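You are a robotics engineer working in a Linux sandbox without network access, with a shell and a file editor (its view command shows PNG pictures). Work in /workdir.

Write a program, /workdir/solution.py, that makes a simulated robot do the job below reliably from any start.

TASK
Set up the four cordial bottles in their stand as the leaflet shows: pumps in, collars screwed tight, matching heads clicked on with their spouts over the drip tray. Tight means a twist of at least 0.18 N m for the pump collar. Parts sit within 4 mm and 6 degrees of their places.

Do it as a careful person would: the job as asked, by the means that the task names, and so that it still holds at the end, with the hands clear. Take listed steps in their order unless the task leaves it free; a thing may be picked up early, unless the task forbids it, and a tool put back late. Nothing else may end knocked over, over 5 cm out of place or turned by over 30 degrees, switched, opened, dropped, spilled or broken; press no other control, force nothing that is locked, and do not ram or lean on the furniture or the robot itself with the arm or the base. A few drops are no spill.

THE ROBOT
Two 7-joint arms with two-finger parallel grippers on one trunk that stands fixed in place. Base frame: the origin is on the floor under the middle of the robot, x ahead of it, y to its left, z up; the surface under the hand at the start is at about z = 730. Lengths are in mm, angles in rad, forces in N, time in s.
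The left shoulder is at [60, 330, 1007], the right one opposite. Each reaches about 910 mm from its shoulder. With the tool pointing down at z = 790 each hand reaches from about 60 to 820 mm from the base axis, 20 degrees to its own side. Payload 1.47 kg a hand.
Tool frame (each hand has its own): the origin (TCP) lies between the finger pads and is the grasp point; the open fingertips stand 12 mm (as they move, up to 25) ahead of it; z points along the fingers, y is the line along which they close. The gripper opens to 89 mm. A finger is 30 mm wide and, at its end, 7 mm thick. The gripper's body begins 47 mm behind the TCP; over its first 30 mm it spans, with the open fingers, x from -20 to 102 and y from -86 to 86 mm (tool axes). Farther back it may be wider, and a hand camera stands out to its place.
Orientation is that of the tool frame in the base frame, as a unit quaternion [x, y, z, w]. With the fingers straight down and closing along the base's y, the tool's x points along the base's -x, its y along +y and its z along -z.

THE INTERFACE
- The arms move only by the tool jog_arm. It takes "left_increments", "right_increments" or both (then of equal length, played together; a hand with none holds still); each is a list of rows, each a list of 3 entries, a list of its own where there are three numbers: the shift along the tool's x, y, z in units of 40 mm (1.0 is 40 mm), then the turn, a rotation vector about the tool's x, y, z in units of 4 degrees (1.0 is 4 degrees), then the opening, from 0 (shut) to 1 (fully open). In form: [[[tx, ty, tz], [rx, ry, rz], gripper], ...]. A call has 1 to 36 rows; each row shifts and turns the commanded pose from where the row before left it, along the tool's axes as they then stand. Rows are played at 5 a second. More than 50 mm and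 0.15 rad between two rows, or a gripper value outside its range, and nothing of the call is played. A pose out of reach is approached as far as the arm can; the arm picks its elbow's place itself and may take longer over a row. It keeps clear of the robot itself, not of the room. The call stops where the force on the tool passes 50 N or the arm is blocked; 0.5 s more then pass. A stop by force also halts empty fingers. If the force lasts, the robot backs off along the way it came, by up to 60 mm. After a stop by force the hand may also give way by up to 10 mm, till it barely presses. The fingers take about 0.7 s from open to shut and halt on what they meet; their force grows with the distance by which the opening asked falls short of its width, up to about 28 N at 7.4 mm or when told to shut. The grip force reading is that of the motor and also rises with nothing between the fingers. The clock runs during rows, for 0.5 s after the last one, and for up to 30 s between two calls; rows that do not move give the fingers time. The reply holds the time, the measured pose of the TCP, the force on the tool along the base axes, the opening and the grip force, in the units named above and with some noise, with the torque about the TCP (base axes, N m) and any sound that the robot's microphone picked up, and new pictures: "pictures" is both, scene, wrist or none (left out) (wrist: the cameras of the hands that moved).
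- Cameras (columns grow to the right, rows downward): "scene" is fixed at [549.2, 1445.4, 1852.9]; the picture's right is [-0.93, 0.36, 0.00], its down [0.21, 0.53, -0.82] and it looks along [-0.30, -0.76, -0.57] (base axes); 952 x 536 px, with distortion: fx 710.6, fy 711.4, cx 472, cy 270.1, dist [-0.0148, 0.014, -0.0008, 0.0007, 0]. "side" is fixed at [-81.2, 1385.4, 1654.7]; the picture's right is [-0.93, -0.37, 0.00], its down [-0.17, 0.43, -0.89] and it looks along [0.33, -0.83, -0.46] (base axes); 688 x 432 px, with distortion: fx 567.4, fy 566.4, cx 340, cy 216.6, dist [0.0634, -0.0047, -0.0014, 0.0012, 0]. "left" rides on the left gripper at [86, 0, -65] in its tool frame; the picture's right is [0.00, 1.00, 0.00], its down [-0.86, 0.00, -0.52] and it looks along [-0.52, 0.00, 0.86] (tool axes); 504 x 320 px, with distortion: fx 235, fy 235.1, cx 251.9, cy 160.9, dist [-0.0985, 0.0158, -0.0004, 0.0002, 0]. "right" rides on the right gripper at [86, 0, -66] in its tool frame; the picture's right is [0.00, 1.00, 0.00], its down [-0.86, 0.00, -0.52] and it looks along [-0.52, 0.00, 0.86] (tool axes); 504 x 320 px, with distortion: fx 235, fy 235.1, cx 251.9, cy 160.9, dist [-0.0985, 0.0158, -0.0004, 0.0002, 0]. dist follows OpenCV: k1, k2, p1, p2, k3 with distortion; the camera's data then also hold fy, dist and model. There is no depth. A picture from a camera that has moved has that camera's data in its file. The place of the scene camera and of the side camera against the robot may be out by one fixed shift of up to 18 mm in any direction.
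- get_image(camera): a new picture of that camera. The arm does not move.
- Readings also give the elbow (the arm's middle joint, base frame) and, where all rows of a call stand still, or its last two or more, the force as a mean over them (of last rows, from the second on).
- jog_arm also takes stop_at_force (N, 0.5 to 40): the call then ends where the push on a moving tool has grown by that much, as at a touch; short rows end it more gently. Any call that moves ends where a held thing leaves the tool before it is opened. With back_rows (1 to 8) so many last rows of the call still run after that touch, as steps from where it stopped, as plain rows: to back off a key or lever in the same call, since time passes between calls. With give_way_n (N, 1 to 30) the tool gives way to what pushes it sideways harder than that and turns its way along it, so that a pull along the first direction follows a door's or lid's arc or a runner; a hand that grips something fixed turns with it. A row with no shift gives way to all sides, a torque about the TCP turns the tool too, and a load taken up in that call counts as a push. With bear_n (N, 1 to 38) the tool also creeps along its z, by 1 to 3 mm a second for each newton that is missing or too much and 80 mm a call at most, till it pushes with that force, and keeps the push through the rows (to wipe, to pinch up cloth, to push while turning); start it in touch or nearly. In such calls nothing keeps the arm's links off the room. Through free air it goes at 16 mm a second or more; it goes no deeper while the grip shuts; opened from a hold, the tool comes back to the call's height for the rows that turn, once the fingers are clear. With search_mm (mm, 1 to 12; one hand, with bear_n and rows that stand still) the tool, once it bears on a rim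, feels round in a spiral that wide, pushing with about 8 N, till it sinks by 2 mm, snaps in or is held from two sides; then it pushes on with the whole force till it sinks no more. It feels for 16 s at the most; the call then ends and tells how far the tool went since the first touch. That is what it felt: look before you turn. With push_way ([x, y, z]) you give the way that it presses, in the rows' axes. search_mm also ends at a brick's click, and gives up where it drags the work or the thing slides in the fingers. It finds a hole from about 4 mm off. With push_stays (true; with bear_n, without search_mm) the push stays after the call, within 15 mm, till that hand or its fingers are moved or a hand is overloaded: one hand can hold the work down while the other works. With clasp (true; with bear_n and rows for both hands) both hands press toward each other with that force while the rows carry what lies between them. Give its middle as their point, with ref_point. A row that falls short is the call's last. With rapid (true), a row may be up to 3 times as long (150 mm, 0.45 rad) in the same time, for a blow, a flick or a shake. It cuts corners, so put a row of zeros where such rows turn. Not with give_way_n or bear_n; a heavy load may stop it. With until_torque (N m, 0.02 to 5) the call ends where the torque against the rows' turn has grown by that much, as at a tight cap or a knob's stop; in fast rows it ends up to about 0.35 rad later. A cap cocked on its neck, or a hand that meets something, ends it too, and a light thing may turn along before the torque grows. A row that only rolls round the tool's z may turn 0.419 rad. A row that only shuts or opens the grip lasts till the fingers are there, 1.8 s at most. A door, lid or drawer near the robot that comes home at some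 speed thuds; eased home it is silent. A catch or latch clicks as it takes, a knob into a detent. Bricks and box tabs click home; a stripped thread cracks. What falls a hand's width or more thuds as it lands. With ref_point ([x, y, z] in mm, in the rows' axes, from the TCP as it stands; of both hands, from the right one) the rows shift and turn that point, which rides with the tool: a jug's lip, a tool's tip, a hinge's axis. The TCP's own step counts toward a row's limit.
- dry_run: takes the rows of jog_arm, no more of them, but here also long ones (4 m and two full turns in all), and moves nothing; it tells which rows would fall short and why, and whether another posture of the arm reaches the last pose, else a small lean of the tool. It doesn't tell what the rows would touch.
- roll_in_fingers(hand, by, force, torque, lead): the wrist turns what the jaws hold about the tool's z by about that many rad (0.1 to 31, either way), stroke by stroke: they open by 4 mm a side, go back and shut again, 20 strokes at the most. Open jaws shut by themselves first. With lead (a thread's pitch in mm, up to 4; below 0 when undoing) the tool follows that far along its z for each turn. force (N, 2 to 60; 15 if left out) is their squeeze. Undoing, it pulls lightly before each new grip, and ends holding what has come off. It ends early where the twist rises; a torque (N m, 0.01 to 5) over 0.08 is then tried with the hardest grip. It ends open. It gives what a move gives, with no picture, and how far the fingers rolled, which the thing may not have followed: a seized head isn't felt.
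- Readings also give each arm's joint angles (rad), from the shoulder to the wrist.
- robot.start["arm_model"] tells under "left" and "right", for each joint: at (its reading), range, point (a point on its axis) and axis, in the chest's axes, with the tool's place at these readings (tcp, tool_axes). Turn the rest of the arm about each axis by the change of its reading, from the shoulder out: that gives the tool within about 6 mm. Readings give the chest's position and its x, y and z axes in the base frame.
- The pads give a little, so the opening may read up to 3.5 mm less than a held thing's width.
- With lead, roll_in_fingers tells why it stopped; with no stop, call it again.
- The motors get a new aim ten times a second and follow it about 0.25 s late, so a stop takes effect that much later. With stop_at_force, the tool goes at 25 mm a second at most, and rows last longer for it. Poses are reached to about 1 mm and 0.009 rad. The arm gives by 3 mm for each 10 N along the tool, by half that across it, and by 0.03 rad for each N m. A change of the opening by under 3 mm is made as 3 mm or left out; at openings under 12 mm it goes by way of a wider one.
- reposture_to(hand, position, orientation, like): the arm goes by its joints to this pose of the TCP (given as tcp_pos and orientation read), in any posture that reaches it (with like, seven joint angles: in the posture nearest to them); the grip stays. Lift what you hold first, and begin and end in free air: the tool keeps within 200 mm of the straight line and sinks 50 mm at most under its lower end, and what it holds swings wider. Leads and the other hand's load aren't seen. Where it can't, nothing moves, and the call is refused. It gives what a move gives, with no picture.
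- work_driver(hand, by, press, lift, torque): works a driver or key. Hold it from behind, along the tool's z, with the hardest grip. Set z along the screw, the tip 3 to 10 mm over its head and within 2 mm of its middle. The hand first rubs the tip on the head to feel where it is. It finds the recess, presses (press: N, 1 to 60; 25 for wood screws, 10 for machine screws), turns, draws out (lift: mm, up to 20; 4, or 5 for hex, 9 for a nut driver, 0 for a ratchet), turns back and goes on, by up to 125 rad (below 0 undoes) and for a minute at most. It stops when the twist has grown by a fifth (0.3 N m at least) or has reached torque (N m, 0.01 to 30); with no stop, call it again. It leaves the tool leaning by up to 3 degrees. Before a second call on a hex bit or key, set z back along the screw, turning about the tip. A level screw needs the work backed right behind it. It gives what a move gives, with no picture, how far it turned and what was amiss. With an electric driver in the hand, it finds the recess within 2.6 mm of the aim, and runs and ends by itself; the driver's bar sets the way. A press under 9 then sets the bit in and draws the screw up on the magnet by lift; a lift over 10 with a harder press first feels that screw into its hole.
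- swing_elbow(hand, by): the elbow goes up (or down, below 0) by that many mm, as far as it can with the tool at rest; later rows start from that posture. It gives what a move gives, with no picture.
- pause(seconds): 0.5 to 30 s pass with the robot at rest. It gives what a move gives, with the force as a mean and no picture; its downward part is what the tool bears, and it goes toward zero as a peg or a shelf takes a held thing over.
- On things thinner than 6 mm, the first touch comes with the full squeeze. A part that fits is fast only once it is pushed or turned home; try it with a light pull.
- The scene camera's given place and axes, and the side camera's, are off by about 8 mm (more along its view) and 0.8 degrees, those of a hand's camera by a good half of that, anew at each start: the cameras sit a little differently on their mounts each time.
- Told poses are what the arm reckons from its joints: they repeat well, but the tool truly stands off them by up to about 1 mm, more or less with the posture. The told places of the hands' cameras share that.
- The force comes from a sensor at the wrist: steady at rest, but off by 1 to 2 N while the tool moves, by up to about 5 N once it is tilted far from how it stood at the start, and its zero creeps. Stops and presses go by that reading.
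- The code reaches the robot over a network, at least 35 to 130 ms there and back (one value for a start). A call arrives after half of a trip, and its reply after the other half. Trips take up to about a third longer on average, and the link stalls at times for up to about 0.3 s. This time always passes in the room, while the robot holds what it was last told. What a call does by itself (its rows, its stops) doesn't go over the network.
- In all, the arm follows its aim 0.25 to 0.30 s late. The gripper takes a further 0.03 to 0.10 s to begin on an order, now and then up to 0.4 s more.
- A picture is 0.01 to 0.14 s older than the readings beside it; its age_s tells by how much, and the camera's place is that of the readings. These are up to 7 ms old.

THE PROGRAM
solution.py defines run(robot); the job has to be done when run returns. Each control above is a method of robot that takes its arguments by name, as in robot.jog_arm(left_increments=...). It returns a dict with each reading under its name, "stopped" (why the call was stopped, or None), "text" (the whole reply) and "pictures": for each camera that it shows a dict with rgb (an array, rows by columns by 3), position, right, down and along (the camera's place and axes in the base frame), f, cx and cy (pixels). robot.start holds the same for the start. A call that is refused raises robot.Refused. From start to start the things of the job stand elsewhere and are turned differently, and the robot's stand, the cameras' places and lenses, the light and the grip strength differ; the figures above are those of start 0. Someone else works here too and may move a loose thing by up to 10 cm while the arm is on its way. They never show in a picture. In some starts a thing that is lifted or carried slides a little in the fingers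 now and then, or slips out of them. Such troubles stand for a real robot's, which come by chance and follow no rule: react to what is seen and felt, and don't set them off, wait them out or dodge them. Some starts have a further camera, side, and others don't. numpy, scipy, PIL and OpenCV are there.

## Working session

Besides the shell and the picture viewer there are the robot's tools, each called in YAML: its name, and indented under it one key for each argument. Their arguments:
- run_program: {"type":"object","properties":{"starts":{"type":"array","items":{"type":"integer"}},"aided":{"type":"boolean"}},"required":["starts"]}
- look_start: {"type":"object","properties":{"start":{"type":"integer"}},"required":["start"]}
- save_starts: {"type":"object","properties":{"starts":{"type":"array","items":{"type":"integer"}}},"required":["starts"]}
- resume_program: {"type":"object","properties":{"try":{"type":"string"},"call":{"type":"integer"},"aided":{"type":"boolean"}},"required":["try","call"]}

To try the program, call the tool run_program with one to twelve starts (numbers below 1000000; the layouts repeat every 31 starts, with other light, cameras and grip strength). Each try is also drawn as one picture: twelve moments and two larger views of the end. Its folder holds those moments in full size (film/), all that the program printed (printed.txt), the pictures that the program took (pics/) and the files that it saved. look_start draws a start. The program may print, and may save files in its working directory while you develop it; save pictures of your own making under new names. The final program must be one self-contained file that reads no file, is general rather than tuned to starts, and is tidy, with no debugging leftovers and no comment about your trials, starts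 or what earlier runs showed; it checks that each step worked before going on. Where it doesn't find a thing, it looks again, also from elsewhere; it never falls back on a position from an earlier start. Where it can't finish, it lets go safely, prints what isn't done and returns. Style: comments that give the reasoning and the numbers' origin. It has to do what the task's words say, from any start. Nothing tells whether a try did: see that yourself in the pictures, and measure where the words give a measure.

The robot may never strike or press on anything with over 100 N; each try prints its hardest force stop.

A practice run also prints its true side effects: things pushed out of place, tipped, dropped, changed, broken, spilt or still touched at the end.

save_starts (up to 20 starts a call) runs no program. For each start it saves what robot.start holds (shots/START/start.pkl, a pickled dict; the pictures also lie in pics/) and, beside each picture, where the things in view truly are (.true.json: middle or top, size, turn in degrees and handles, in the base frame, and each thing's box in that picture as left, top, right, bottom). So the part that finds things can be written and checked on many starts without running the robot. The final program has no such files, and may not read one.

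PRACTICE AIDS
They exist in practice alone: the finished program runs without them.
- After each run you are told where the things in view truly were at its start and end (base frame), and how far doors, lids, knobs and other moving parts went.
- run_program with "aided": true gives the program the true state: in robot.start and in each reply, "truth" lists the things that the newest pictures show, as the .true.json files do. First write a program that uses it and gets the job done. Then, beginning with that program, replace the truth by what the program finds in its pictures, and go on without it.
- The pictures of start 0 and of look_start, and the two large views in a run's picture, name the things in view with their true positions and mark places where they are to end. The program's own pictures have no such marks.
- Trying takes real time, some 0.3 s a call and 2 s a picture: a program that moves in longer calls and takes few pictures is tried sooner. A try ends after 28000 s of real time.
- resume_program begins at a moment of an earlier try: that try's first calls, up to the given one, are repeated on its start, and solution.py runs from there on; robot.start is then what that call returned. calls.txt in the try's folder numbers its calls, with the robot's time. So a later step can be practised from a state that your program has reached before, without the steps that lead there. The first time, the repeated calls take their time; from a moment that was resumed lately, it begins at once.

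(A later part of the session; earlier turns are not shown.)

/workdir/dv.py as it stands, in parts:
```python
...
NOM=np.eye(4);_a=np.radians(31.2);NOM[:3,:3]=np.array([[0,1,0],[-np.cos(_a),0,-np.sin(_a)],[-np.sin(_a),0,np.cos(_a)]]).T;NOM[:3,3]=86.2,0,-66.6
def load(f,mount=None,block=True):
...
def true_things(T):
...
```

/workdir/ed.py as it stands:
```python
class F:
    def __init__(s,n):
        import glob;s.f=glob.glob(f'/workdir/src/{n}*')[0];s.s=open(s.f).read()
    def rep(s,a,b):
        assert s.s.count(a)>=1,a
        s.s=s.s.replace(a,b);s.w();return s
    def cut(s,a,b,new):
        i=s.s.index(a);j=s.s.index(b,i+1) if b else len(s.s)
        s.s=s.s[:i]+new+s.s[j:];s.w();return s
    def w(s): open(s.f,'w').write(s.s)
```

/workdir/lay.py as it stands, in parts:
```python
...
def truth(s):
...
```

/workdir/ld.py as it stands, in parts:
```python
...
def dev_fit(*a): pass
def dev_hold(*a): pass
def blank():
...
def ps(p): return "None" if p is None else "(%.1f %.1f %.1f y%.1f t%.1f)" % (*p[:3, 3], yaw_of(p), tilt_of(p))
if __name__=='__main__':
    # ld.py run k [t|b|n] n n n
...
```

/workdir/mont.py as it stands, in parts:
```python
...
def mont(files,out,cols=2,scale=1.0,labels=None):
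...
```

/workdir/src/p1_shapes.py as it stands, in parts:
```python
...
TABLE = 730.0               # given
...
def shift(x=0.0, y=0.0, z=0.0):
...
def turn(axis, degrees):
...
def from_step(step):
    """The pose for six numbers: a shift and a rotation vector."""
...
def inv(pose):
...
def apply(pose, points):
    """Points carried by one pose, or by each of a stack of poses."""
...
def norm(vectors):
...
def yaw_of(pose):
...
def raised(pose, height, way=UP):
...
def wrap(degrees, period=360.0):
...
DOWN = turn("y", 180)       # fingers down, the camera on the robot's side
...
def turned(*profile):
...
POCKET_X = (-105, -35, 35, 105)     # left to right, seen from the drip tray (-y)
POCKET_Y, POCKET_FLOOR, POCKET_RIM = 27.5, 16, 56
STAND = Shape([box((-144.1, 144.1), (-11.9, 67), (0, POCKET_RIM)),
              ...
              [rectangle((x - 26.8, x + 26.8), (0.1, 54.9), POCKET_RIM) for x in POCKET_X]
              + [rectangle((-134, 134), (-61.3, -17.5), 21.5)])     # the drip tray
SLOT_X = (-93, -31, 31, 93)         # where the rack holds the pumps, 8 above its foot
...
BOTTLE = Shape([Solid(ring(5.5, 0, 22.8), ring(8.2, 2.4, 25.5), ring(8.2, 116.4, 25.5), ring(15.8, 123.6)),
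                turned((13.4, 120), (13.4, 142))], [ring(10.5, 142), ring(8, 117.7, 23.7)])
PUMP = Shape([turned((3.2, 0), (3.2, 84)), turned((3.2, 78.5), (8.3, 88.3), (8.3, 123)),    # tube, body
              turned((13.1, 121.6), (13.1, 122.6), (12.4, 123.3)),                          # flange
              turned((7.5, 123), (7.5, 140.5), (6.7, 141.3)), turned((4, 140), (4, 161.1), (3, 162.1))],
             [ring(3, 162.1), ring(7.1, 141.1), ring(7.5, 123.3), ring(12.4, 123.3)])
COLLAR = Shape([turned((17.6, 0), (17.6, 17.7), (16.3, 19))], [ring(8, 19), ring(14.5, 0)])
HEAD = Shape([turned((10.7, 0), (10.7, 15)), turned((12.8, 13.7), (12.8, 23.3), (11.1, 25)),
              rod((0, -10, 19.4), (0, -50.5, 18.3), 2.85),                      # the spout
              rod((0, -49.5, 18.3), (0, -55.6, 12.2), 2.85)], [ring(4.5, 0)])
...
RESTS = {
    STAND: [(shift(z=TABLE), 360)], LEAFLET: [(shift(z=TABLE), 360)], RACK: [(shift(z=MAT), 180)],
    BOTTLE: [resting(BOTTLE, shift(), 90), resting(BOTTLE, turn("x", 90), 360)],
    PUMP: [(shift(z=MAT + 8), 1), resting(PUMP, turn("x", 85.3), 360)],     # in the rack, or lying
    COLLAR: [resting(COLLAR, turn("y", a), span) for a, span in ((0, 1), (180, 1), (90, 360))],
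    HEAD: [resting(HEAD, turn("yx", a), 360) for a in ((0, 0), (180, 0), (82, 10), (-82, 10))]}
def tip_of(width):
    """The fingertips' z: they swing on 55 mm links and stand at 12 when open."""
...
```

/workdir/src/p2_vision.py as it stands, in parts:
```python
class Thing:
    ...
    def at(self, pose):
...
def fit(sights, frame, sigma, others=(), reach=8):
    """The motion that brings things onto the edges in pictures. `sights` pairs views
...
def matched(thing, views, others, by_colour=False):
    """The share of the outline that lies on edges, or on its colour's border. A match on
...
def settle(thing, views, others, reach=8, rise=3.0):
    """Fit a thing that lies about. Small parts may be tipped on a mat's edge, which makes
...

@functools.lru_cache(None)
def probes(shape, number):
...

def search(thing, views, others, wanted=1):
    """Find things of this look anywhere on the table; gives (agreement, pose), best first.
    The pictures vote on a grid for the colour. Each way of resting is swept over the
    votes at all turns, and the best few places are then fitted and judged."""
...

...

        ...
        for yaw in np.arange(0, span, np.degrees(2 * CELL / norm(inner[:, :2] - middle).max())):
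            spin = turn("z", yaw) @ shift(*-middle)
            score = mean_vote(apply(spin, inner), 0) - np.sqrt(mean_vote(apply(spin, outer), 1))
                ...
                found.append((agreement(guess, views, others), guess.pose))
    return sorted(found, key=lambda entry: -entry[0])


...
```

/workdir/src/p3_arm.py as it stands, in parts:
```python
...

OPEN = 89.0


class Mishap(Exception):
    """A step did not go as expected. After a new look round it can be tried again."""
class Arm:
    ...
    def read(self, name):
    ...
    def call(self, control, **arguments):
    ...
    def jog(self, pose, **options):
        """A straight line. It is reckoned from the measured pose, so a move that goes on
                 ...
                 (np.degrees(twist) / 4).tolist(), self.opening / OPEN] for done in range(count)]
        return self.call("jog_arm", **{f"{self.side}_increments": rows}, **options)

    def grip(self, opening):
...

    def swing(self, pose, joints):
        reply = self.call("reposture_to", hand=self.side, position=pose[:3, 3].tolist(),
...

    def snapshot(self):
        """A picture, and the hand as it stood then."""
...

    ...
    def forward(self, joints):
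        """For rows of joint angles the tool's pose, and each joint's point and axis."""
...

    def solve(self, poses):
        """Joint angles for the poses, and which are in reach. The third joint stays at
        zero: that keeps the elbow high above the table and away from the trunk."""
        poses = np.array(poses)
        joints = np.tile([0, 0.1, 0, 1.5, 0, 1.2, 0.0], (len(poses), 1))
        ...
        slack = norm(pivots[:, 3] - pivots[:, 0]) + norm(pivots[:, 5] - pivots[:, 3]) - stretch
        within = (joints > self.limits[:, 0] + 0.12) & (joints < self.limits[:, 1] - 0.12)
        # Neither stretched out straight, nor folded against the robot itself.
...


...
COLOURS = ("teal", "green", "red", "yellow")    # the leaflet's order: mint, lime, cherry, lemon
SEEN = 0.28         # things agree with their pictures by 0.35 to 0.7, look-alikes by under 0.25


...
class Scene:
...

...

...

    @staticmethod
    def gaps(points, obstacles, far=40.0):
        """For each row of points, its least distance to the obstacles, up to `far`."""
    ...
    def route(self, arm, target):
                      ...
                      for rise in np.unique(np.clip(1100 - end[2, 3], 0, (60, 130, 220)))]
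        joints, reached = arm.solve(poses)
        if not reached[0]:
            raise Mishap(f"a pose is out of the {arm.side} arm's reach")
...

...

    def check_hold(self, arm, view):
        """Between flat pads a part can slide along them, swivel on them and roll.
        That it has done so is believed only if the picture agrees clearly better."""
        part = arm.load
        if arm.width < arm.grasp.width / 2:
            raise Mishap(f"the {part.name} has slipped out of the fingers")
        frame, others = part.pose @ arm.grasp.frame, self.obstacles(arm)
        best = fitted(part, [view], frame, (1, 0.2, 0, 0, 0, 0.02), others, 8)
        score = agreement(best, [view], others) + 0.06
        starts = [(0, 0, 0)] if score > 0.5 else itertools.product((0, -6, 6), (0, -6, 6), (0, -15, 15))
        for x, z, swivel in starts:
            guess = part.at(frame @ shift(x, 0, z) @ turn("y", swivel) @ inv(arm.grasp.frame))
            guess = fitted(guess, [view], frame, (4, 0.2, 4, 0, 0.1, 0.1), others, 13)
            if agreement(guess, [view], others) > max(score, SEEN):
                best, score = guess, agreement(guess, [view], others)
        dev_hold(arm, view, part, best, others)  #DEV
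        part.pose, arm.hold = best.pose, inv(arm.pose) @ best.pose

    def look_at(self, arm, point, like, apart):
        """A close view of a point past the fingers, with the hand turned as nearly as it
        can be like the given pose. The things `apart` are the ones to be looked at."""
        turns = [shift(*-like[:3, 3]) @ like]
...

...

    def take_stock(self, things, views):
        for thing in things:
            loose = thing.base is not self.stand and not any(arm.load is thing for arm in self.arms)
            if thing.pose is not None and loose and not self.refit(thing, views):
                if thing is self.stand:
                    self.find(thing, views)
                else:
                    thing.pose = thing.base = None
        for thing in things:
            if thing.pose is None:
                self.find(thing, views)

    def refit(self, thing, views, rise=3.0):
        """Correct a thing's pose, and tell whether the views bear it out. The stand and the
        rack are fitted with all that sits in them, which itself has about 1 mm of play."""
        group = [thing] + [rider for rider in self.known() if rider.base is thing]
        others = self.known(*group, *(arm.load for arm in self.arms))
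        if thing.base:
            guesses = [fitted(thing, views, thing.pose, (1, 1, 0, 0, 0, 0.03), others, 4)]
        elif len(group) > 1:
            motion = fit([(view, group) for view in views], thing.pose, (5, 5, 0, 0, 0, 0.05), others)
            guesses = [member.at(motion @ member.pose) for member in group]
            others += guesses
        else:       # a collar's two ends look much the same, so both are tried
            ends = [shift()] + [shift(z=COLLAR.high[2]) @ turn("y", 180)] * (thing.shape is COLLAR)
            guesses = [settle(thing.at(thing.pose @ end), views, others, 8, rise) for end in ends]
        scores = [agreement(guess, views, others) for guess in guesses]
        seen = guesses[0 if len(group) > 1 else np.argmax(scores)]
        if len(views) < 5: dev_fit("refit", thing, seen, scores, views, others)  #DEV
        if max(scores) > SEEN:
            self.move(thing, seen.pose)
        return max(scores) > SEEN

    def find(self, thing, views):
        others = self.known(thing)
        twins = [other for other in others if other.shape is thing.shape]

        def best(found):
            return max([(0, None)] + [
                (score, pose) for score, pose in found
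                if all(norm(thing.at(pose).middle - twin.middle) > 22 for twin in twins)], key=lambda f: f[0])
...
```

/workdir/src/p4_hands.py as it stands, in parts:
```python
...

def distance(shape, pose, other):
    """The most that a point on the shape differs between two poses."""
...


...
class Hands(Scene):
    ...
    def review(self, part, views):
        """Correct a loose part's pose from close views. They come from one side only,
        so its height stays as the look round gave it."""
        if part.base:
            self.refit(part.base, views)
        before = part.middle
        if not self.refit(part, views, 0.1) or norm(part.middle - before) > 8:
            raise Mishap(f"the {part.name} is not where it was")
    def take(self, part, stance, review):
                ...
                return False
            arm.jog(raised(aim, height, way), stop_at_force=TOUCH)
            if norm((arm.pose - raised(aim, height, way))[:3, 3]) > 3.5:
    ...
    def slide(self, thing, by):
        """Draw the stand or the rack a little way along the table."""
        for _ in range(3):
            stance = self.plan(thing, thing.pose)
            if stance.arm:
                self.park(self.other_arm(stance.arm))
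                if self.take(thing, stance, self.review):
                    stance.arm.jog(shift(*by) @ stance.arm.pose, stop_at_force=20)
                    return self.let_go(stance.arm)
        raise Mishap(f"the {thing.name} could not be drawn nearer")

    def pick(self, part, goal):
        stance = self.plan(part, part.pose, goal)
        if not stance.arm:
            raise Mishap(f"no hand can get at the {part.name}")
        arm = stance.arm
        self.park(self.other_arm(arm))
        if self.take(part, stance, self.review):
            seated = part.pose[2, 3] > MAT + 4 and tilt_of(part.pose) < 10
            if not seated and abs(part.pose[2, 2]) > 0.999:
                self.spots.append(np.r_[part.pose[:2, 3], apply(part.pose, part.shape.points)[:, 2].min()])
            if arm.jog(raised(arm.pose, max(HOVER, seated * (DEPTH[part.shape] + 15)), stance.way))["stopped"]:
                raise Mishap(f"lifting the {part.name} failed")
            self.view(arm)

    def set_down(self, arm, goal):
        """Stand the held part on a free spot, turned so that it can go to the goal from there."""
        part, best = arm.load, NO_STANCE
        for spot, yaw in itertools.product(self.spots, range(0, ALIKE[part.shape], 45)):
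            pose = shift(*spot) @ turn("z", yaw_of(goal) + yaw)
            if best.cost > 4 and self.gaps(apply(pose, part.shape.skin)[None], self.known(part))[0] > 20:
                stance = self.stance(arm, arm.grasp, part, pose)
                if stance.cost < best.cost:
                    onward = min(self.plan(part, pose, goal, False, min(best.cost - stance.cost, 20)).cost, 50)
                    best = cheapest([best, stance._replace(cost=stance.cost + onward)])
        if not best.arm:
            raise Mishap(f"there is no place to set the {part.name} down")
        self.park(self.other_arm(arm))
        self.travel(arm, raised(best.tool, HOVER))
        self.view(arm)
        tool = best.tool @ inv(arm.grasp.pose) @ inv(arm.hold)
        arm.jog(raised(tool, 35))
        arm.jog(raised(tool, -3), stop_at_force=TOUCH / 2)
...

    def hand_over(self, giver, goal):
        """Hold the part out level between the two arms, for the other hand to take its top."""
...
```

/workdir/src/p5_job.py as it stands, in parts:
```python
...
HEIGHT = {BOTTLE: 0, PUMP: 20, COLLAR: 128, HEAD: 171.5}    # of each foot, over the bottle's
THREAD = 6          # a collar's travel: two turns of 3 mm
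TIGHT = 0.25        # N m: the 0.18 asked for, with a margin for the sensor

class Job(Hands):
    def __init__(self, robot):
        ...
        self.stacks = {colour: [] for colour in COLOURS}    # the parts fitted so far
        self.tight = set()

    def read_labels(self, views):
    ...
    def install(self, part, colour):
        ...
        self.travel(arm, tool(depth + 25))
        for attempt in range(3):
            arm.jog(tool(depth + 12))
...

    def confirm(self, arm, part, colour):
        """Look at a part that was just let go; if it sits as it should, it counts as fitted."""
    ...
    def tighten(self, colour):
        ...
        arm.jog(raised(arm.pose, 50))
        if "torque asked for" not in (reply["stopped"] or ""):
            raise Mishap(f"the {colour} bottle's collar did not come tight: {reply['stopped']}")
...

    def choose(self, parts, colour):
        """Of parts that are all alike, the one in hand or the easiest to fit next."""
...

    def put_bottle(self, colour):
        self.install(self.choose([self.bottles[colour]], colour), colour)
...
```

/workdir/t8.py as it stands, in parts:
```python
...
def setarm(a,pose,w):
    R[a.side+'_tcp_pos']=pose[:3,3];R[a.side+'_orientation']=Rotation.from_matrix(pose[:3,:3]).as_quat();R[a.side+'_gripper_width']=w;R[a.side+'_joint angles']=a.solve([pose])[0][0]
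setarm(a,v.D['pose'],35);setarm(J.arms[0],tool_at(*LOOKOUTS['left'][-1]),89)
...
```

```bash
cd /workdir && python3 - <<'E'
from ed import F
F('p1').rep("((0, 1), (180, 1), (90, 360))","((0, 1), (180, 0), (90, 360))")
p=F('p2')
p.rep('def search(thing, views, others, wanted=1):','def search(thing, views, others, wanted, lift):')
p.rep('"""Find things of this look anywhere on the table; gives (agreement, pose), best first.\n    The','"""Find things of this look on the table, or `lift` above it; gives (agreement, pose).\n    The')
p.rep('spin = turn("z", yaw) @ shift(*-middle)','spin = turn("z", yaw) @ shift(*-middle, lift)')
p.rep('    return sorted(found, key=lambda entry: -entry[0])\n','    return found\n')
p=F('p3')
p.cut('    def swing(','    def snapshot','''    def swing(self, pose, joints, splits=3):
        """Go by the joints. The robot refuses a swing that tips a load on the way;
        its two halves tip it less, and a short piece can be jogged."""
        try:
            reply = self.call("reposture_to", hand=self.side, position=pose[:3, 3].tolist(),
                              orientation=Rotation.from_matrix(pose[:3, :3]).as_quat().tolist(),
                              like=joints.tolist()) if splits >= 0 else self.jog(pose)
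        except Mishap:
            if splits < 0:
                raise
            middle = (self.read("joint angles") + joints) / 2
            self.swing(self.forward(middle[None])[0][0], middle, splits - 1)
            return self.swing(pose, joints, splits - 1)
        if reply["stopped"]:
            raise Mishap(f"the {self.side} arm was stopped on its way: {reply['stopped']}")

''')
p.cut('    def solve(','        poses = np.array(poses)','''    def solve(self, poses, margin=1.0):
        """Joint angles for the poses, and which are in reach with a margin for corrections.
        The third joint stays at zero: that keeps the elbow high and away from the trunk."""
''')
p.cut('        within = (joints','\n\n# ---','''        spare = np.minimum(joints - self.limits[:, 0], self.limits[:, 1] - joints).min(1)
        # Neither at a joint's end, nor stretched out straight, nor folded against the robot.
        return joints, (norm(miss) < 1e-3) & (spare > 0.15 * margin) & (slack > 8 * margin) \\
            & (stretch > 215 + 15 * margin) & (pivots[:, 5, 0] > 170 + 20 * margin)
''')
p.rep('''        joints, reached = arm.solve(poses)
        if not reached[0]:''','''        joints, reached = arm.solve(poses, 0.3)
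        if not reached[0]:''')
p.cut('    def check_hold(','    def look_at','''    def check_hold(self, arm, view):
        """Between flat pads a part mostly stays as it is. It may also slide down, or even
        slide aside and swivel; each is believed only if the picture agrees clearly better."""
        part = arm.load
        if arm.width < EMPTY:
            raise Mishap(f"the {part.name} has slipped out of the fingers")
        frame, others = part.pose @ arm.grasp.frame, self.obstacles(arm)
        cases = [(0.0, (1, 0.2, 0, 0, 0, 0.02), [(0, 0, 0)]),
                 (0.07, (1, 0.2, 4, 0, 0, 0.03), [(0, z, 0) for z in (0, 7, -7, -14, -21)]),
                 (0.17, (4, 0.2, 4, 0, 0.1, 0.1), itertools.product((0, -6, 6), (0, -8), (0, -15, 15)))]
        best, score = part, 0.2
        for doubt, sigma, starts in cases:
            for x, z, swivel in starts if score + doubt < 0.65 else ():
                guess = part.at(frame @ shift(x, 0, z) @ turn("y", swivel) @ inv(arm.grasp.frame))
                guess = fitted(guess, [view], frame, sigma, others, 13 if doubt else 8)
                if (merit := matched(guess, [view], others) - doubt) > score:
                    best, score = guess, merit
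        dev_hold(arm, view, part, best, others)  #DEV
        part.pose, arm.hold = best.pose, inv(arm.pose) @ best.pose

''')
p.rep('OPEN = 89.0\n','OPEN, EMPTY = 89.0, 3.0     # the full opening, and less than the thinnest part\'s width\n')
p.rep('''SEEN = 0.28         # things agree with their pictures by 0.35 to 0.7, look-alikes by under 0.25
''','''# Things agree with their pictures by 0.35 to 0.7, in glare or shadow by 0.25. The best
# look-alike on the whole table stays under 0.25, the best at a given place under 0.15.
SEEN, THERE = 0.28, 0.19
''')
p.cut('    def take_stock(',None,'''    def take_stock(self, things, views):
        for thing in things:
            loose = thing.base is not self.stand and not any(arm.load is thing for arm in self.arms)
            if thing.pose is not None and loose and not self.refit(thing, views, close=False):
                if thing is self.stand:
                    self.find(thing, views)
                else:
                    thing.pose = thing.base = None
        for thing in things:
            if thing.pose is None:
                self.find(thing, views)

    def refit(self, thing, views, close=True):
        """Correct a thing's pose, and tell whether the views bear it out. Close views come
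        from one side only, so they leave its height as the look round gave it."""
        riders = [rider for rider in self.known() if rider.base is thing]
        others = self.known(thing, *riders, *(arm.load for arm in self.arms))
        if thing.base:      # it has about 1 mm of play
            guesses = [fitted(thing, views, thing.pose, (1, 1, 0, 0, 0, 0.03), others, 4)]
        elif riders:        # they may hide most of it, so they lead the way
            motion = fit([(view, [thing] + riders) for view in views], thing.pose, (5, 5, 0, 0, 0, 0.05), others)
            guesses = [member.at(motion @ member.pose) for member in [thing] + riders]
            guesses[0] = fitted(guesses[0], views, thing.pose, (1.5, 1.5, 0, 0, 0, 0.01), others + guesses[1:], 4)
        else:
            guesses = [settle(thing, views, others, 8, 0.1 if close else 3)]
            if close and thing.shape is COLLAR:     # its two ends look much the same
                over = settle(thing.at(thing.pose @ shift(z=COLLAR.high[2]) @ turn("y", 180)), views, others, 8, 0.1)
                if matched(over, views, others) > matched(guesses[0], views, others) + 0.04:
                    guesses = [over]
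        scores = [agreement(guess, views, others + guesses) for guess in guesses]
        if close: dev_fit("refit", thing, guesses[0], scores, views, others + guesses)  #DEV
        if max(scores) < (THERE if close and not riders else SEEN):
            return False
        for member, guess in zip([thing] + riders, guesses):
            member.pose = guess.pose
        return True

    def find(self, thing, views):
        """Search the rack, then the table and, for what may have fallen, the stand."""
        others = self.known(thing)
        twins = [other for other in others if other.shape is thing.shape]

        def best(found):
            return max([(0, None)] + [
                (score, pose) for score, pose in found
                if all(norm(thing.at(pose).middle - twin.middle) > 22 for twin in twins)], key=lambda f: f[0])

        score = 0
        if thing.shape is PUMP and self.rack.pose is not None:
            slots = [thing.at(self.rack.pose @ shift(x, 0, 8)) for x in SLOT_X]
            score, pose = best((agreement(slot, views, others), slot.pose) for slot in slots)
            thing.base = self.rack if score > SEEN else None
        for lift in (0, TRAY - 3, POCKET_RIM - 3) if len(RESTS[thing.shape]) > 1 else (0,):
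            if score <= SEEN:
                score, pose = best(search(thing, views, others, 4 if thing.shape is COLLAR else 1, lift))
                score -= 0.12 * (thing.shape is PUMP)       # a mat's edge can pass for a lying pump
        if score > SEEN and thing.pose is not None:
            self.move(thing, pose)
        elif score > SEEN:
            thing.pose = pose
''')
F('p1').rep('POCKET_Y, POCKET_FLOOR, POCKET_RIM = 27.5, 16, 56','POCKET_Y, POCKET_FLOOR, POCKET_RIM, TRAY = 27.5, 16, 56, 21.5').rep('(-61.3, -17.5), 21.5)])     # the drip tray','(-61.3, -17.5), TRAY)])')
p=F('p4')
p.cut('def distance(','@functools','')
p.cut('        """Correct a loose part','        if part.base','        """Correct a loose part\'s pose from close views."""\n').rep('self.refit(part, views, 0.1)','self.refit(part, views)')
p=F('p5')
p.cut('        for attempt in range(3):','    @staticmethod\n    def ease_off','''        for _ in range(3):
            arm.jog(tool(depth + 14))
            views.append(self.view(arm))
            self.sight(colour, views)
            arm.jog(tool(depth + 4), stop_at_force=TOUCH)
            weight = arm.read("force")
            arm.jog(tool(-6), stop_at_force=TOUCH)
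            log("  down: left %.1f" % left(), "lateral", (arm.pose - tool(0))[:2, 3].round(1), "F", arm.read("force") - weight)  #DEV
            if part.shape is HEAD:
                if self.click(arm, tool(0), weight):
                    self.clicked.add(colour)
                    break
                self.view(arm)      # the head may have slid up in the fingers
            elif left() > ENTERED:
                arm.jog(tool(-6), stop_at_force=TOUCH)      # it may only have rubbed
                if left() > ENTERED:
                    arm.jog(arm.pose, bear_n=8, search_mm=5, push_way=(-arm.pose[2, :3]).tolist())
                    self.ease_off(arm, weight)
                    if left() < ENTERED:    # the seat is where it was felt
                        self.move(self.stand, shift(*(arm.pose - tool(0))[:2, 3]) @ self.stand.pose)
            if left() < ENTERED:
                break
            arm.jog(raised(arm.pose, depth + 25 - left()))
            views = []
        else:
            raise Mishap(f"the {part.name} does not go into its seat")
        self.ease_off(arm, weight)
        self.let_go(arm)
        if not self.adopt(part, colour, [self.view(arm)]):
            raise Mishap(f"the {part.name} did not stay in its seat")

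    def click(self, arm, seated, weight):
        """Press a head down its stem till it snaps, which takes up to some 35 N; the first
        4 mm go with under half of that. The arm bends aside by 0.1 mm for each N, so each
        step also steers it back over the stem."""
        first = arm.pose[2, 3]
        for _ in range(40):
            reply = arm.jog(shift(*0.6 * (seated - arm.pose)[:2, 3], -1.5) @ arm.pose)
            snapped = "snap" in reply["text"] or "click" in reply["text"]
            push, height = norm(arm.read("force") - weight), arm.pose[2, 3]
            if snapped or reply["stopped"] or push > (43 if height < first - 1.5 else 22) \\
                    or height < seated[2, 3] - 4:
                break
        self.ease_off(arm, weight)
        return snapped

''')
p.cut('    def confirm(','    def choose(','''    def adopt(self, part, colour, views):
        """Count a part as fitted if the views show it in its seat."""
        others = self.known(part)
        seen = fitted(part, views, shift(*part.middle), (2, 2, 0.3, 0.01, 0.01, 0.05), others)
        dev_fit("confirm", part, seen, [agreement(seen, views, others)], views, others)  #DEV
        seat, top = self.seat(part.shape, colour), (0, 0, part.shape.high[2], 1)
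        log("  confirm off", ((seen.pose - seat) @ top)[:3].round(1), "yaw %.1f" % wrap(yaw_of(seen.pose) - yaw_of(seat), ALIKE[part.shape]))  #DEV
        if colour not in self.clicked and (
                agreement(seen, views, others) < THERE or norm((seen.pose - seat) @ top) > ENTERED):
            return False
        part.pose = shift(*(seen.pose @ top)[:2], seat[2, 3]) @ turn("z", yaw_of(seen.pose))
        part.base = self.stand
        self.stacks[colour].append(part)
        return True

    def stand_over(self, colour, grasps):
        """Bring an open hand 20 mm short of its hold on the top part in a pocket, looking
        twice on the way. Gives the arm and the tool's pose for that hold."""
        part = self.stacks[colour][-1]
        stances = [self.stance(arm, grasp, part, part.pose, 50) for arm in self.arms for grasp in grasps]
        stance = cheapest(s._replace(cost=s.cost + s.grasp.cost + norm((s.tool - s.arm.pose)[:3, 3]) / 50)
                          for s in stances if s.arm)
        if not stance.arm:
            raise Mishap(f"no hand can stand over the {colour} bottle")
        arm, on_part, views = stance.arm, inv(part.pose) @ stance.tool, []
        self.park(self.other_arm(arm))
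        arm.grasp = stance.grasp
        arm.grip(stance.grasp.width + GAPE)
        self.travel(arm, raised(stance.tool, 50))
        for height in (30, 20):
            views.append(self.view(arm))
            self.sight(colour, views)
            if arm.jog(raised(part.pose @ on_part, height), stop_at_force=TOUCH)["stopped"]:
                raise Mishap(f"the fingers met something over the {colour} bottle")
        return arm, part.pose @ on_part

    def tighten(self, colour):
        """The collar comes tight after two turns. If it binds much sooner it is cocked,
        and is turned back for a new start."""
        collar = self.stacks[colour][2]
        arm, tool = self.stand_over(colour, grasps(COLLAR)[:1])
        if arm.jog(tool, stop_at_force=TOUCH)["stopped"]:
            raise Mishap("the fingers met something on their way to a collar")
        reply = arm.call("roll_in_fingers", hand=arm.side, by=TURNS + 3, force=20, torque=TIGHT, lead=PITCH)
        self.turned[colour] += reply["fingers rolled"]
        cocked = reply["stopped"] and self.turned[colour] < TURNS - 3
        if cocked:
            arm.call("roll_in_fingers", hand=arm.side, by=-1 - self.turned.pop(colour), force=28, lead=-PITCH)
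        self.let_go(arm)
        if cocked or "torque asked for" not in (reply["stopped"] or ""):
            raise Mishap(f"the {colour} bottle's collar did not come tight: {reply['stopped']}")
        collar.pose = raised(collar.pose, -THREAD)
        self.tight.add(colour)
        self.sight(colour, [self.view(arm)])

    def press_home(self, colour):
        """For a head that slides in the grip before it clicks: press it with the shut fingertips."""
        arm, tool = self.stand_over(colour, grasps(HEAD)[:2])
        seated = shift(*self.seat(HEAD, colour)[:3, 3] - tool[:3, 3]) @ raised(tool, HEAD.high[2] + tip_of(0))
        arm.jog(raised(seated, 18))
        arm.grip(0)
        weight = arm.read("force")
        arm.jog(seated, stop_at_force=TOUCH)
        # A head that is down to its last 2 mm under the full push has clicked unheard.
        if self.click(arm, seated, weight, on_stem=True) or arm.pose[2, 3] < seated[2, 3] + 2:
            self.clicked.add(colour)
        arm.jog(raised(seated, 40))
        if colour not in self.clicked:
            raise Mishap(f"the {colour} head does not click")

    def aim_spout(self, colour):
        """Turn the head till its spout is square to the tray, within half the 6 degrees allowed."""
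        head = self.heads[colour]
        for _ in range(3):
            if abs(wrap(yaw_of(self.stand.pose) - yaw_of(head.pose))) < 3:
                return
            arm, tool = self.stand_over(colour, grasps(HEAD)[:12])
            if arm.jog(tool, stop_at_force=TOUCH)["stopped"]:
                break
            arm.grip(0)
            arm.jog(head.pose @ turn("z", yaw_of(self.stand.pose) - yaw_of(head.pose)) @ inv(head.pose) @ arm.pose,
                    until_torque=0.1)
            head.pose = arm.pose @ inv(tool) @ head.pose
            self.let_go(arm)
            self.sight(colour, [self.view(arm)])
        raise Mishap(f"the {colour} head's spout does not stay over the tray")

''')
p.rep('def click(self, arm, seated, weight):','def click(self, arm, seated, weight, on_stem=False):')
p.rep('''            if snapped or reply["stopped"] or push > (43 if height < first - 1.5 else 22) \\
                    or height < seated[2, 3] - 4:''','''            on_stem |= height < first - 1.5
            if snapped or reply["stopped"] or push > (43 if on_stem else 22) or height < seated[2, 3] - 4:''')
p.rep('''        self.tight = set()
''','''        self.turned = collections.Counter()                 # rad, for each colour's collar
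        self.tight, self.clicked = set(), set()             # colours
''')
p.rep('''THREAD = 6          # a collar's travel: two turns of 3 mm
''','''TURNS, PITCH, THREAD = 4 * np.pi, 3, 6      # a collar's travel: two turns of 3 mm
ENTERED = 7         # what catches on a rim stands 10 mm or more over its seat
''')
p.cut('    def put_bottle(',None,'''    def put(self, parts, colour, level):
        if len(self.stacks[colour]) == level:
            self.install(self.choose(parts, colour), colour)

    def put_bottle(self, colour):
        self.put([self.bottles[colour]], colour, 0)

    def put_pump(self, colour):
        self.put(self.pumps, colour, 1)

    def screw_collar(self, colour):
        self.put(self.collars, colour, 2)
        if colour not in self.tight:
            self.tighten(colour)

    def click_head(self, colour):
        self.put([self.heads[colour]], colour, 3)
        if colour not in self.clicked:
            self.press_home(colour)
        self.aim_spout(colour)

    def recover(self):
        for arm in self.arms:
            if arm.load and arm.width < EMPTY:
                arm.load.pose = None
                arm.load = None
        self.survey()

    def work(self):
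        views = self.survey()
        self.read_labels(views)
        self.bring_in_reach()
        order = sorted(COLOURS, key=lambda colour: -norm(self.seat(BOTTLE, colour)[:3, 3] - self.arms[1].pivots[0]))
        mishaps = 0
        for step in (self.put_bottle, self.put_pump, self.screw_collar, self.click_head):
            waiting = list(order)
            while waiting:
                try:
                    step(waiting[0])
                    waiting.pop(0)
                except Mishap as mishap:
                    print(mishap)
                    log("MISHAP", mishap)  #DEV
                    mishaps += 1
                    if mishaps > 3:
                        return
                    if not any(arm.load for arm in self.arms):
                        waiting.append(waiting.pop(0))
                    self.recover()
        for arm in self.arms:
            self.park(arm)


def run(robot):
    Job(robot).work()
''')
E
cat > kin.py <<'E'
# kinematic dry run of the planner on true layouts: kin.py starts...
from ld import *
import types
from lay import truth
VERB='-v' in sys.argv
def log(*a):
    if VERB or a[0]=='MISHAP': OUT.append(' '.join(map(str,a)))
class Fake:
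    class Refused(Exception): pass
    def __init__(s,n): s.start=pickle.load(open(f'shots/{n%31}/start.pkl','rb'));s.n=0;s.w=0
    def st(s,a,pose,j=None):
        if j is None:
            J_,ok=a.solve([pose],0);j=J_[0]
            if not ok[0]: OUT.append('JOG out of reach '+ps(pose@DOWN))
        s.n+=1
        return {a.side+'_tcp_pos':pose[:3,3],a.side+'_orientation':Rotation.from_matrix(pose[:3,:3]).as_quat(),a.side+'_joint angles':j,'stopped':None,'text':'snap'}
    def reposture_to(s,hand,position,orientation,like):
        p=shift(*position);p[:3,:3]=Rotation.from_quat(orientation).as_matrix();return s.st(s.J.arms[hand=='right'],p,np.array(like))
    def jog_arm(s,**k):
        a=s.J.arms['right_increments' in k];p=a.pose
        for t,r,g in k[a.side+'_increments']: p=p@from_step(np.r_[40*np.array(t),np.radians(4*np.array(r))])
        if a.load and k.get('stop_at_force')==TOUCH/2: p=raised(p,3)
        elif a.load and k.get('stop_at_force')==TOUCH:
            lo=TABLE+POCKET_FLOOR+HEIGHT[a.load.shape]+6*(a.load.shape is COLLAR);p=raised(p,max(0,lo-(p@a.hold)[2,3]))
        R=s.st(a,p);R[a.side+'_gripper_width']=g*89 if g else (a.grasp.width if a.load else s.w);return R
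    def roll_in_fingers(s,hand,**k):
        a=s.J.arms[hand=='right'];return dict(s.st(a,raised(a.pose,-6)),stopped='torque asked for',**{'fingers rolled':12.6})
def setup(n):
    R=Fake(n);J=Job(R);R.J=J
    for a in J.arms: a.mount=NOM
    T=true_things(truth(n));K=pickle.load(open(f'v/known{n}.pkl','rb')) if os.path.exists(f'v/known{n}.pkl') else None
    for i,t in enumerate(J.things):
        if K: t.pose=K[i]
        else:
            c=[x for x in T if x.shape is t.shape and x.colour==t.colour]
            if c: t.pose=c[0].pose;T.remove(c[0])
        if t.shape is PUMP: t.base=J.rack
        if t.shape is COLLAR and t.pose[2,2]<-.9: t.pose=t.pose@shift(z=19)@turn('y',180)
    def survey():
        J.park(J.arms[1])
        for a in J.arms:
            for l in LOOKOUTS[a.side]: J.travel(a,tool_at(*l))
        return []
    J.survey=survey;J.view=lambda a:None;J.refit=lambda *a,**k:True
    tk=J.take
    def take(part,st,rev):
        R.w=st.grasp.width;OUT.append('%s%s:%s%.0f'%(part.colour[0] if part.shape in(BOTTLE,HEAD) else '',part.name.split()[-1][0].upper(),st.arm.side[0],st.cost)+(' '+ps(st.tool@DOWN) if VERB else ''));return tk(part,st,lambda *a:0)
    J.take=take
    for nm in ('set_down','hand_over','slide'):
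        def w(*a,f=getattr(J,nm),nm=nm): OUT.append(nm);return f(*a)
        setattr(J,nm,w)
    return J,R
fitted=lambda t,*a,**k:t
agreement=lambda *a:1
print_=print
def print(*a): pass
if __name__=='__main__':
  for n in [int(a) for a in sys.argv[1:] if a!='-v']:
    OUT=[];t0=time.time();J,R=setup(n)
    try: J.work()
    except Mishap as e: OUT.append('CRASH %s'%e)
    print_(n,'%.0fs'%(time.time()-t0),R.n,('\n' if VERB else ' ').join(OUT),flush=True)
E
cat lay.py | head -20; (python3 kin.py 3 4 6 9 10 14 16 17 > v/k1.txt 2>&1 & python3 kin.py 18 21 22 24 26 28 29 30 > v/k2.txt 2>&1; wait; cat v/k1.txt v/k2.txt)
```

```text
import json,glob,numpy as np,cv2
from mont import mont
def truth(s):
    T={}
    best=[]
    for f in glob.glob(f'shots/{s}/pics/*.true.json'):
        t=json.load(open(f))['things']
        if len(t)>len(best): best=t
    return best
if __name__=='__main__':
    ims=[]
    k=0.3
    for s in range(31):
        im=np.full((int(660*k),int(1250*k),3),40,np.uint8)
        P=lambda x,y:(int((640-y)*k),int((880-x)*k))
        for sy in (330,-330): cv2.circle(im,P(60,sy),int(700*k),(90,90,90),1)
        cols=[(160,160,0),(0,200,0),(0,0,255),(0,220,220)];n={}
        for t in truth(s):
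            c=t['centre'];a=np.radians(t['yaw']);R=np.array([[np.cos(a),-np.sin(a)],[np.sin(a),np.cos(a)]])
            i=n.get(t['name'],0);n[t['name']]=i+1
labels [[0.1, 0.0, 0.0, 0.0], [0.0, 0.1, 0.0, 0.0], [0.0, 0.0, 0.1, 0.0], [0.0, 0.0, 0.0, 0.1]]
  down: left -0.0 lateral [0. 0.] F [0. 0. 0.]
Traceback (most recent call last):
  File "/workdir/kin.py", line 60, in <module>
    try: J.work()
         ~~~~~~^^
  File "<string>", line 268, in work
  File "<string>", line 235, in put_bottle
  File "<string>", line 232, in put
  File "<string>", line 101, in install
  File "<string>", line 132, in adopt
  File "<string>", line 247, in fitted
  File "<string>", line 234, in fit
  File "<string>", line 183, in __init__
  File "<string>", line 145, in outline
AttributeError: 'NoneType' object has no attribute 'ahead'
labels [[0.1, 0.0, 0.0, 0.0], [0.0, 0.1, 0.0, 0.0], [0.0, 0.0, 0.1, 0.0], [0.0, 0.0, 0.0, 0.1]]
  down: left 0.0 lateral [-0.  0.] F [0. 0. 0.]
Traceback (most recent call last):
  File "/workdir/kin.py", line 60, in <module>
    try: J.work()
         ~~~~~~^^
  File "<string>", line 268, in work
  File "<string>", line 235, in put_bottle
  File "<string>", line 232, in put
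  File "<string>", line 101, in install
  File "<string>", line 132, in adopt
  File "<string>", line 247, in fitted
  File "<string>", line 234, in fit
  File "<string>", line 183, in __init__
  File "<string>", line 145, in outline
AttributeError: 'NoneType' object has no attribute 'ahead'
```

```bash
cd /workdir && sed -i "s/^from ld import \*/exec(open('\/workdir\/ld.py').read().split('if __name__')[0])/" kin.py; (timeout 560 python3 kin.py 3 4 6 9 10 14 16 17 > v/k1.txt 2>&1 & timeout 560 python3 kin.py 18 21 22 24 26 28 29 30 > v/k2.txt 2>&1; wait; cat v/k1.txt v/k2.txt)
```

```text
3 50s 243 tB:l0 gB:l0 rB:r3 yB:r0 P:r15 P:r11 P:r11 P:r9 C:l13 C:r13 C:r13 MISHAP no hand can get at the collar MISHAP no hand can get at the collar MISHAP no hand can get at the collar MISHAP no hand can get at the collar
4 53s 310 tB:l0 gB:l0 rB:l0 yB:l0 P:l15 P:r15 P:r11 P:r11 C:l10 C:l11 C:l13 C:r13 tH:l0 gH:r7 rH:l0 yH:l1
6 50s 245 tB:l0 gB:l0 rB:l0 yB:l0 P:r11 P:r11 P:r9 P:r9 C:r13 C:r20 C:r21 MISHAP no hand can get at the collar MISHAP no hand can get at the collar MISHAP no hand can get at the collar MISHAP no hand can get at the collar
9 51s 333 tB:l0 gB:l0 rB:r22 yB:l0 P:r11 P:r9 P:r9 P:r9 C:r10 C:l10 C:r13 C:l14 tH:l0 gH:r27 MISHAP the right arm has no free way rH:l0 yH:r0 gH:r51 set_down gH:l1
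10 7s 106 tB:l0 gB:l1 rB:l0 yB:l4 MISHAP the left arm has no free way MISHAP the left arm has no free way MISHAP the left arm has no free way MISHAP the left arm has no free way
14 6s 85 yB:l0 MISHAP no hand can get at the red bottle gB:l0 tB:l0 MISHAP no hand can get at the red bottle MISHAP no hand can get at the red bottle MISHAP no hand can get at the red bottle
16 62s 316 tB:l4 gB:l0 rB:l0 yB:r0 P:r9 P:r9 P:r9 P:r9 C:l10 C:r11 C:r20 C:r21 MISHAP no hand can get at the teal head gH:l6 rH:r22 yH:r0 MISHAP no hand can get at the teal head MISHAP no hand can get at the teal head MISHAP no hand can get at the teal head
17 50s 278 slide S:l0 tB:l0 gB:l0 rB:l0 yB:l0 P:r15 P:r11 P:r11 P:r11 C:l13 MISHAP no hand can stand over the teal bottle C:r13 C:r16 C:r20 MISHAP no hand can stand over the teal bottle MISHAP no hand can stand over the teal bottle MISHAP no hand can stand over the teal bottle
18 49s 304 tB:r0 gB:l0 rB:l0 yB:l0 P:r11 P:r9 P:r9 P:r9 C:l10 C:r10 C:r10 C:r11 tH:l0 gH:r7 rH:r0 yH:r0
21 47s 273 tB:r16 gB:l0 rB:l0 yB:l4 P:r15 P:r15 P:r11 P:r11 C:l14 C:r13 C:r13 MISHAP no hand can stand over the red bottle C:r16 MISHAP no hand can stand over the red bottle MISHAP no hand can stand over the red bottle MISHAP no hand can stand over the red bottle
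22 59s 323 tB:l0 gB:l0 rB:l0 yB:l0 P:r15 P:r11 P:r9 P:r11 C:l13 C:r13 C:r15 C:r20 tH:l1 gH:r60 hand_over gH:l5 rH:l0 yH:l0
24 51s 301 tB:l0 gB:l0 rB:l0 yB:r0 P:r9 P:r9 P:r9 P:r9 C:r10 C:r13 C:r13 C:l20 tH:l1 gH:r4 rH:r1 yH:r0
26 61s 313 tB:l0 gB:l0 rB:l1 yB:r4 P:l9 P:r9 P:r9 P:r9 C:l10 C:l14 C:l15 C:r16 tH:l0 gH:l0 rH:l60 hand_over rH:r5 yH:l0
28 44s 304 yB:r0 rB:r3 gB:l0 tB:r0 P:r9 P:r9 P:r9 P:r9 C:r10 C:l14 C:r16 C:r20 yH:l9 rH:r6 gH:r6 tH:r3
29 51s 250 tB:l0 gB:l0 rB:l0 yB:r3 P:l15 P:r15 P:r15 P:r11 C:l10 C:r19 C:r22 MISHAP no hand can get at the collar MISHAP no hand can get at the collar MISHAP no hand can get at the collar MISHAP no hand can get at the collar
30 47s 306 yB:r0 rB:l0 gB:l0 tB:l1 P:r9 P:r9 P:r9 P:r9 C:r10 C:l10 C:r11 C:r16 yH:l0 rH:r1 gH:r0 tH:r1
```

```bash
cd /workdir && cat > top.py <<'E'
from ld import *
def top(things,k=.62,extra=()):
    im=np.full((int(760*k),int(1250*k),3),40,np.uint8);P=lambda p:np.int32(np.c_[(640-p[:,1])*k,(1000-p[:,0])*k])
    for sy in (330,-330): cv2.circle(im,tuple(P(np.array([(60,sy)]))[0].tolist()),int(700*k),(90,90,90),1)
    for x in range(300,1000,100): cv2.putText(im,str(x),(0,int((1000-x)*k)+4),0,.35,(200,200,200))
    for y in range(-600,700,100): cv2.putText(im,str(y),(int((640-y)*k)-10,im.shape[0]-3),0,.35,(200,200,200))
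    C=dict(teal=(160,160,0),green=(0,200,0),red=(0,0,255),yellow=(0,220,220),brown=(40,90,150),edge=(150,150,150),white=(255,255,255),black=(255,0,255))
    for t in list(things)+list(extra):
        if t.pose is not None:
            for s in t.shape.solids: cv2.polylines(im,[cv2.convexHull(P(apply(t.pose,s.points)))],True,C.get(t.colour,(255,128,0)),1,cv2.LINE_AA)
    return im
if __name__=='__main__':
    ims=[]
    for n in sys.argv[1:]:
        T=blank()
        for t,p in zip(T,pickle.load(open(f'v/known{n}.pkl','rb'))): t.pose=p
        ims.append(top(T))
    mont(ims,'v/a.png',2,1,sys.argv[1:])
E
python3 top.py 3 6 9 10 14 16 21 29
```

```text
(no output)
```

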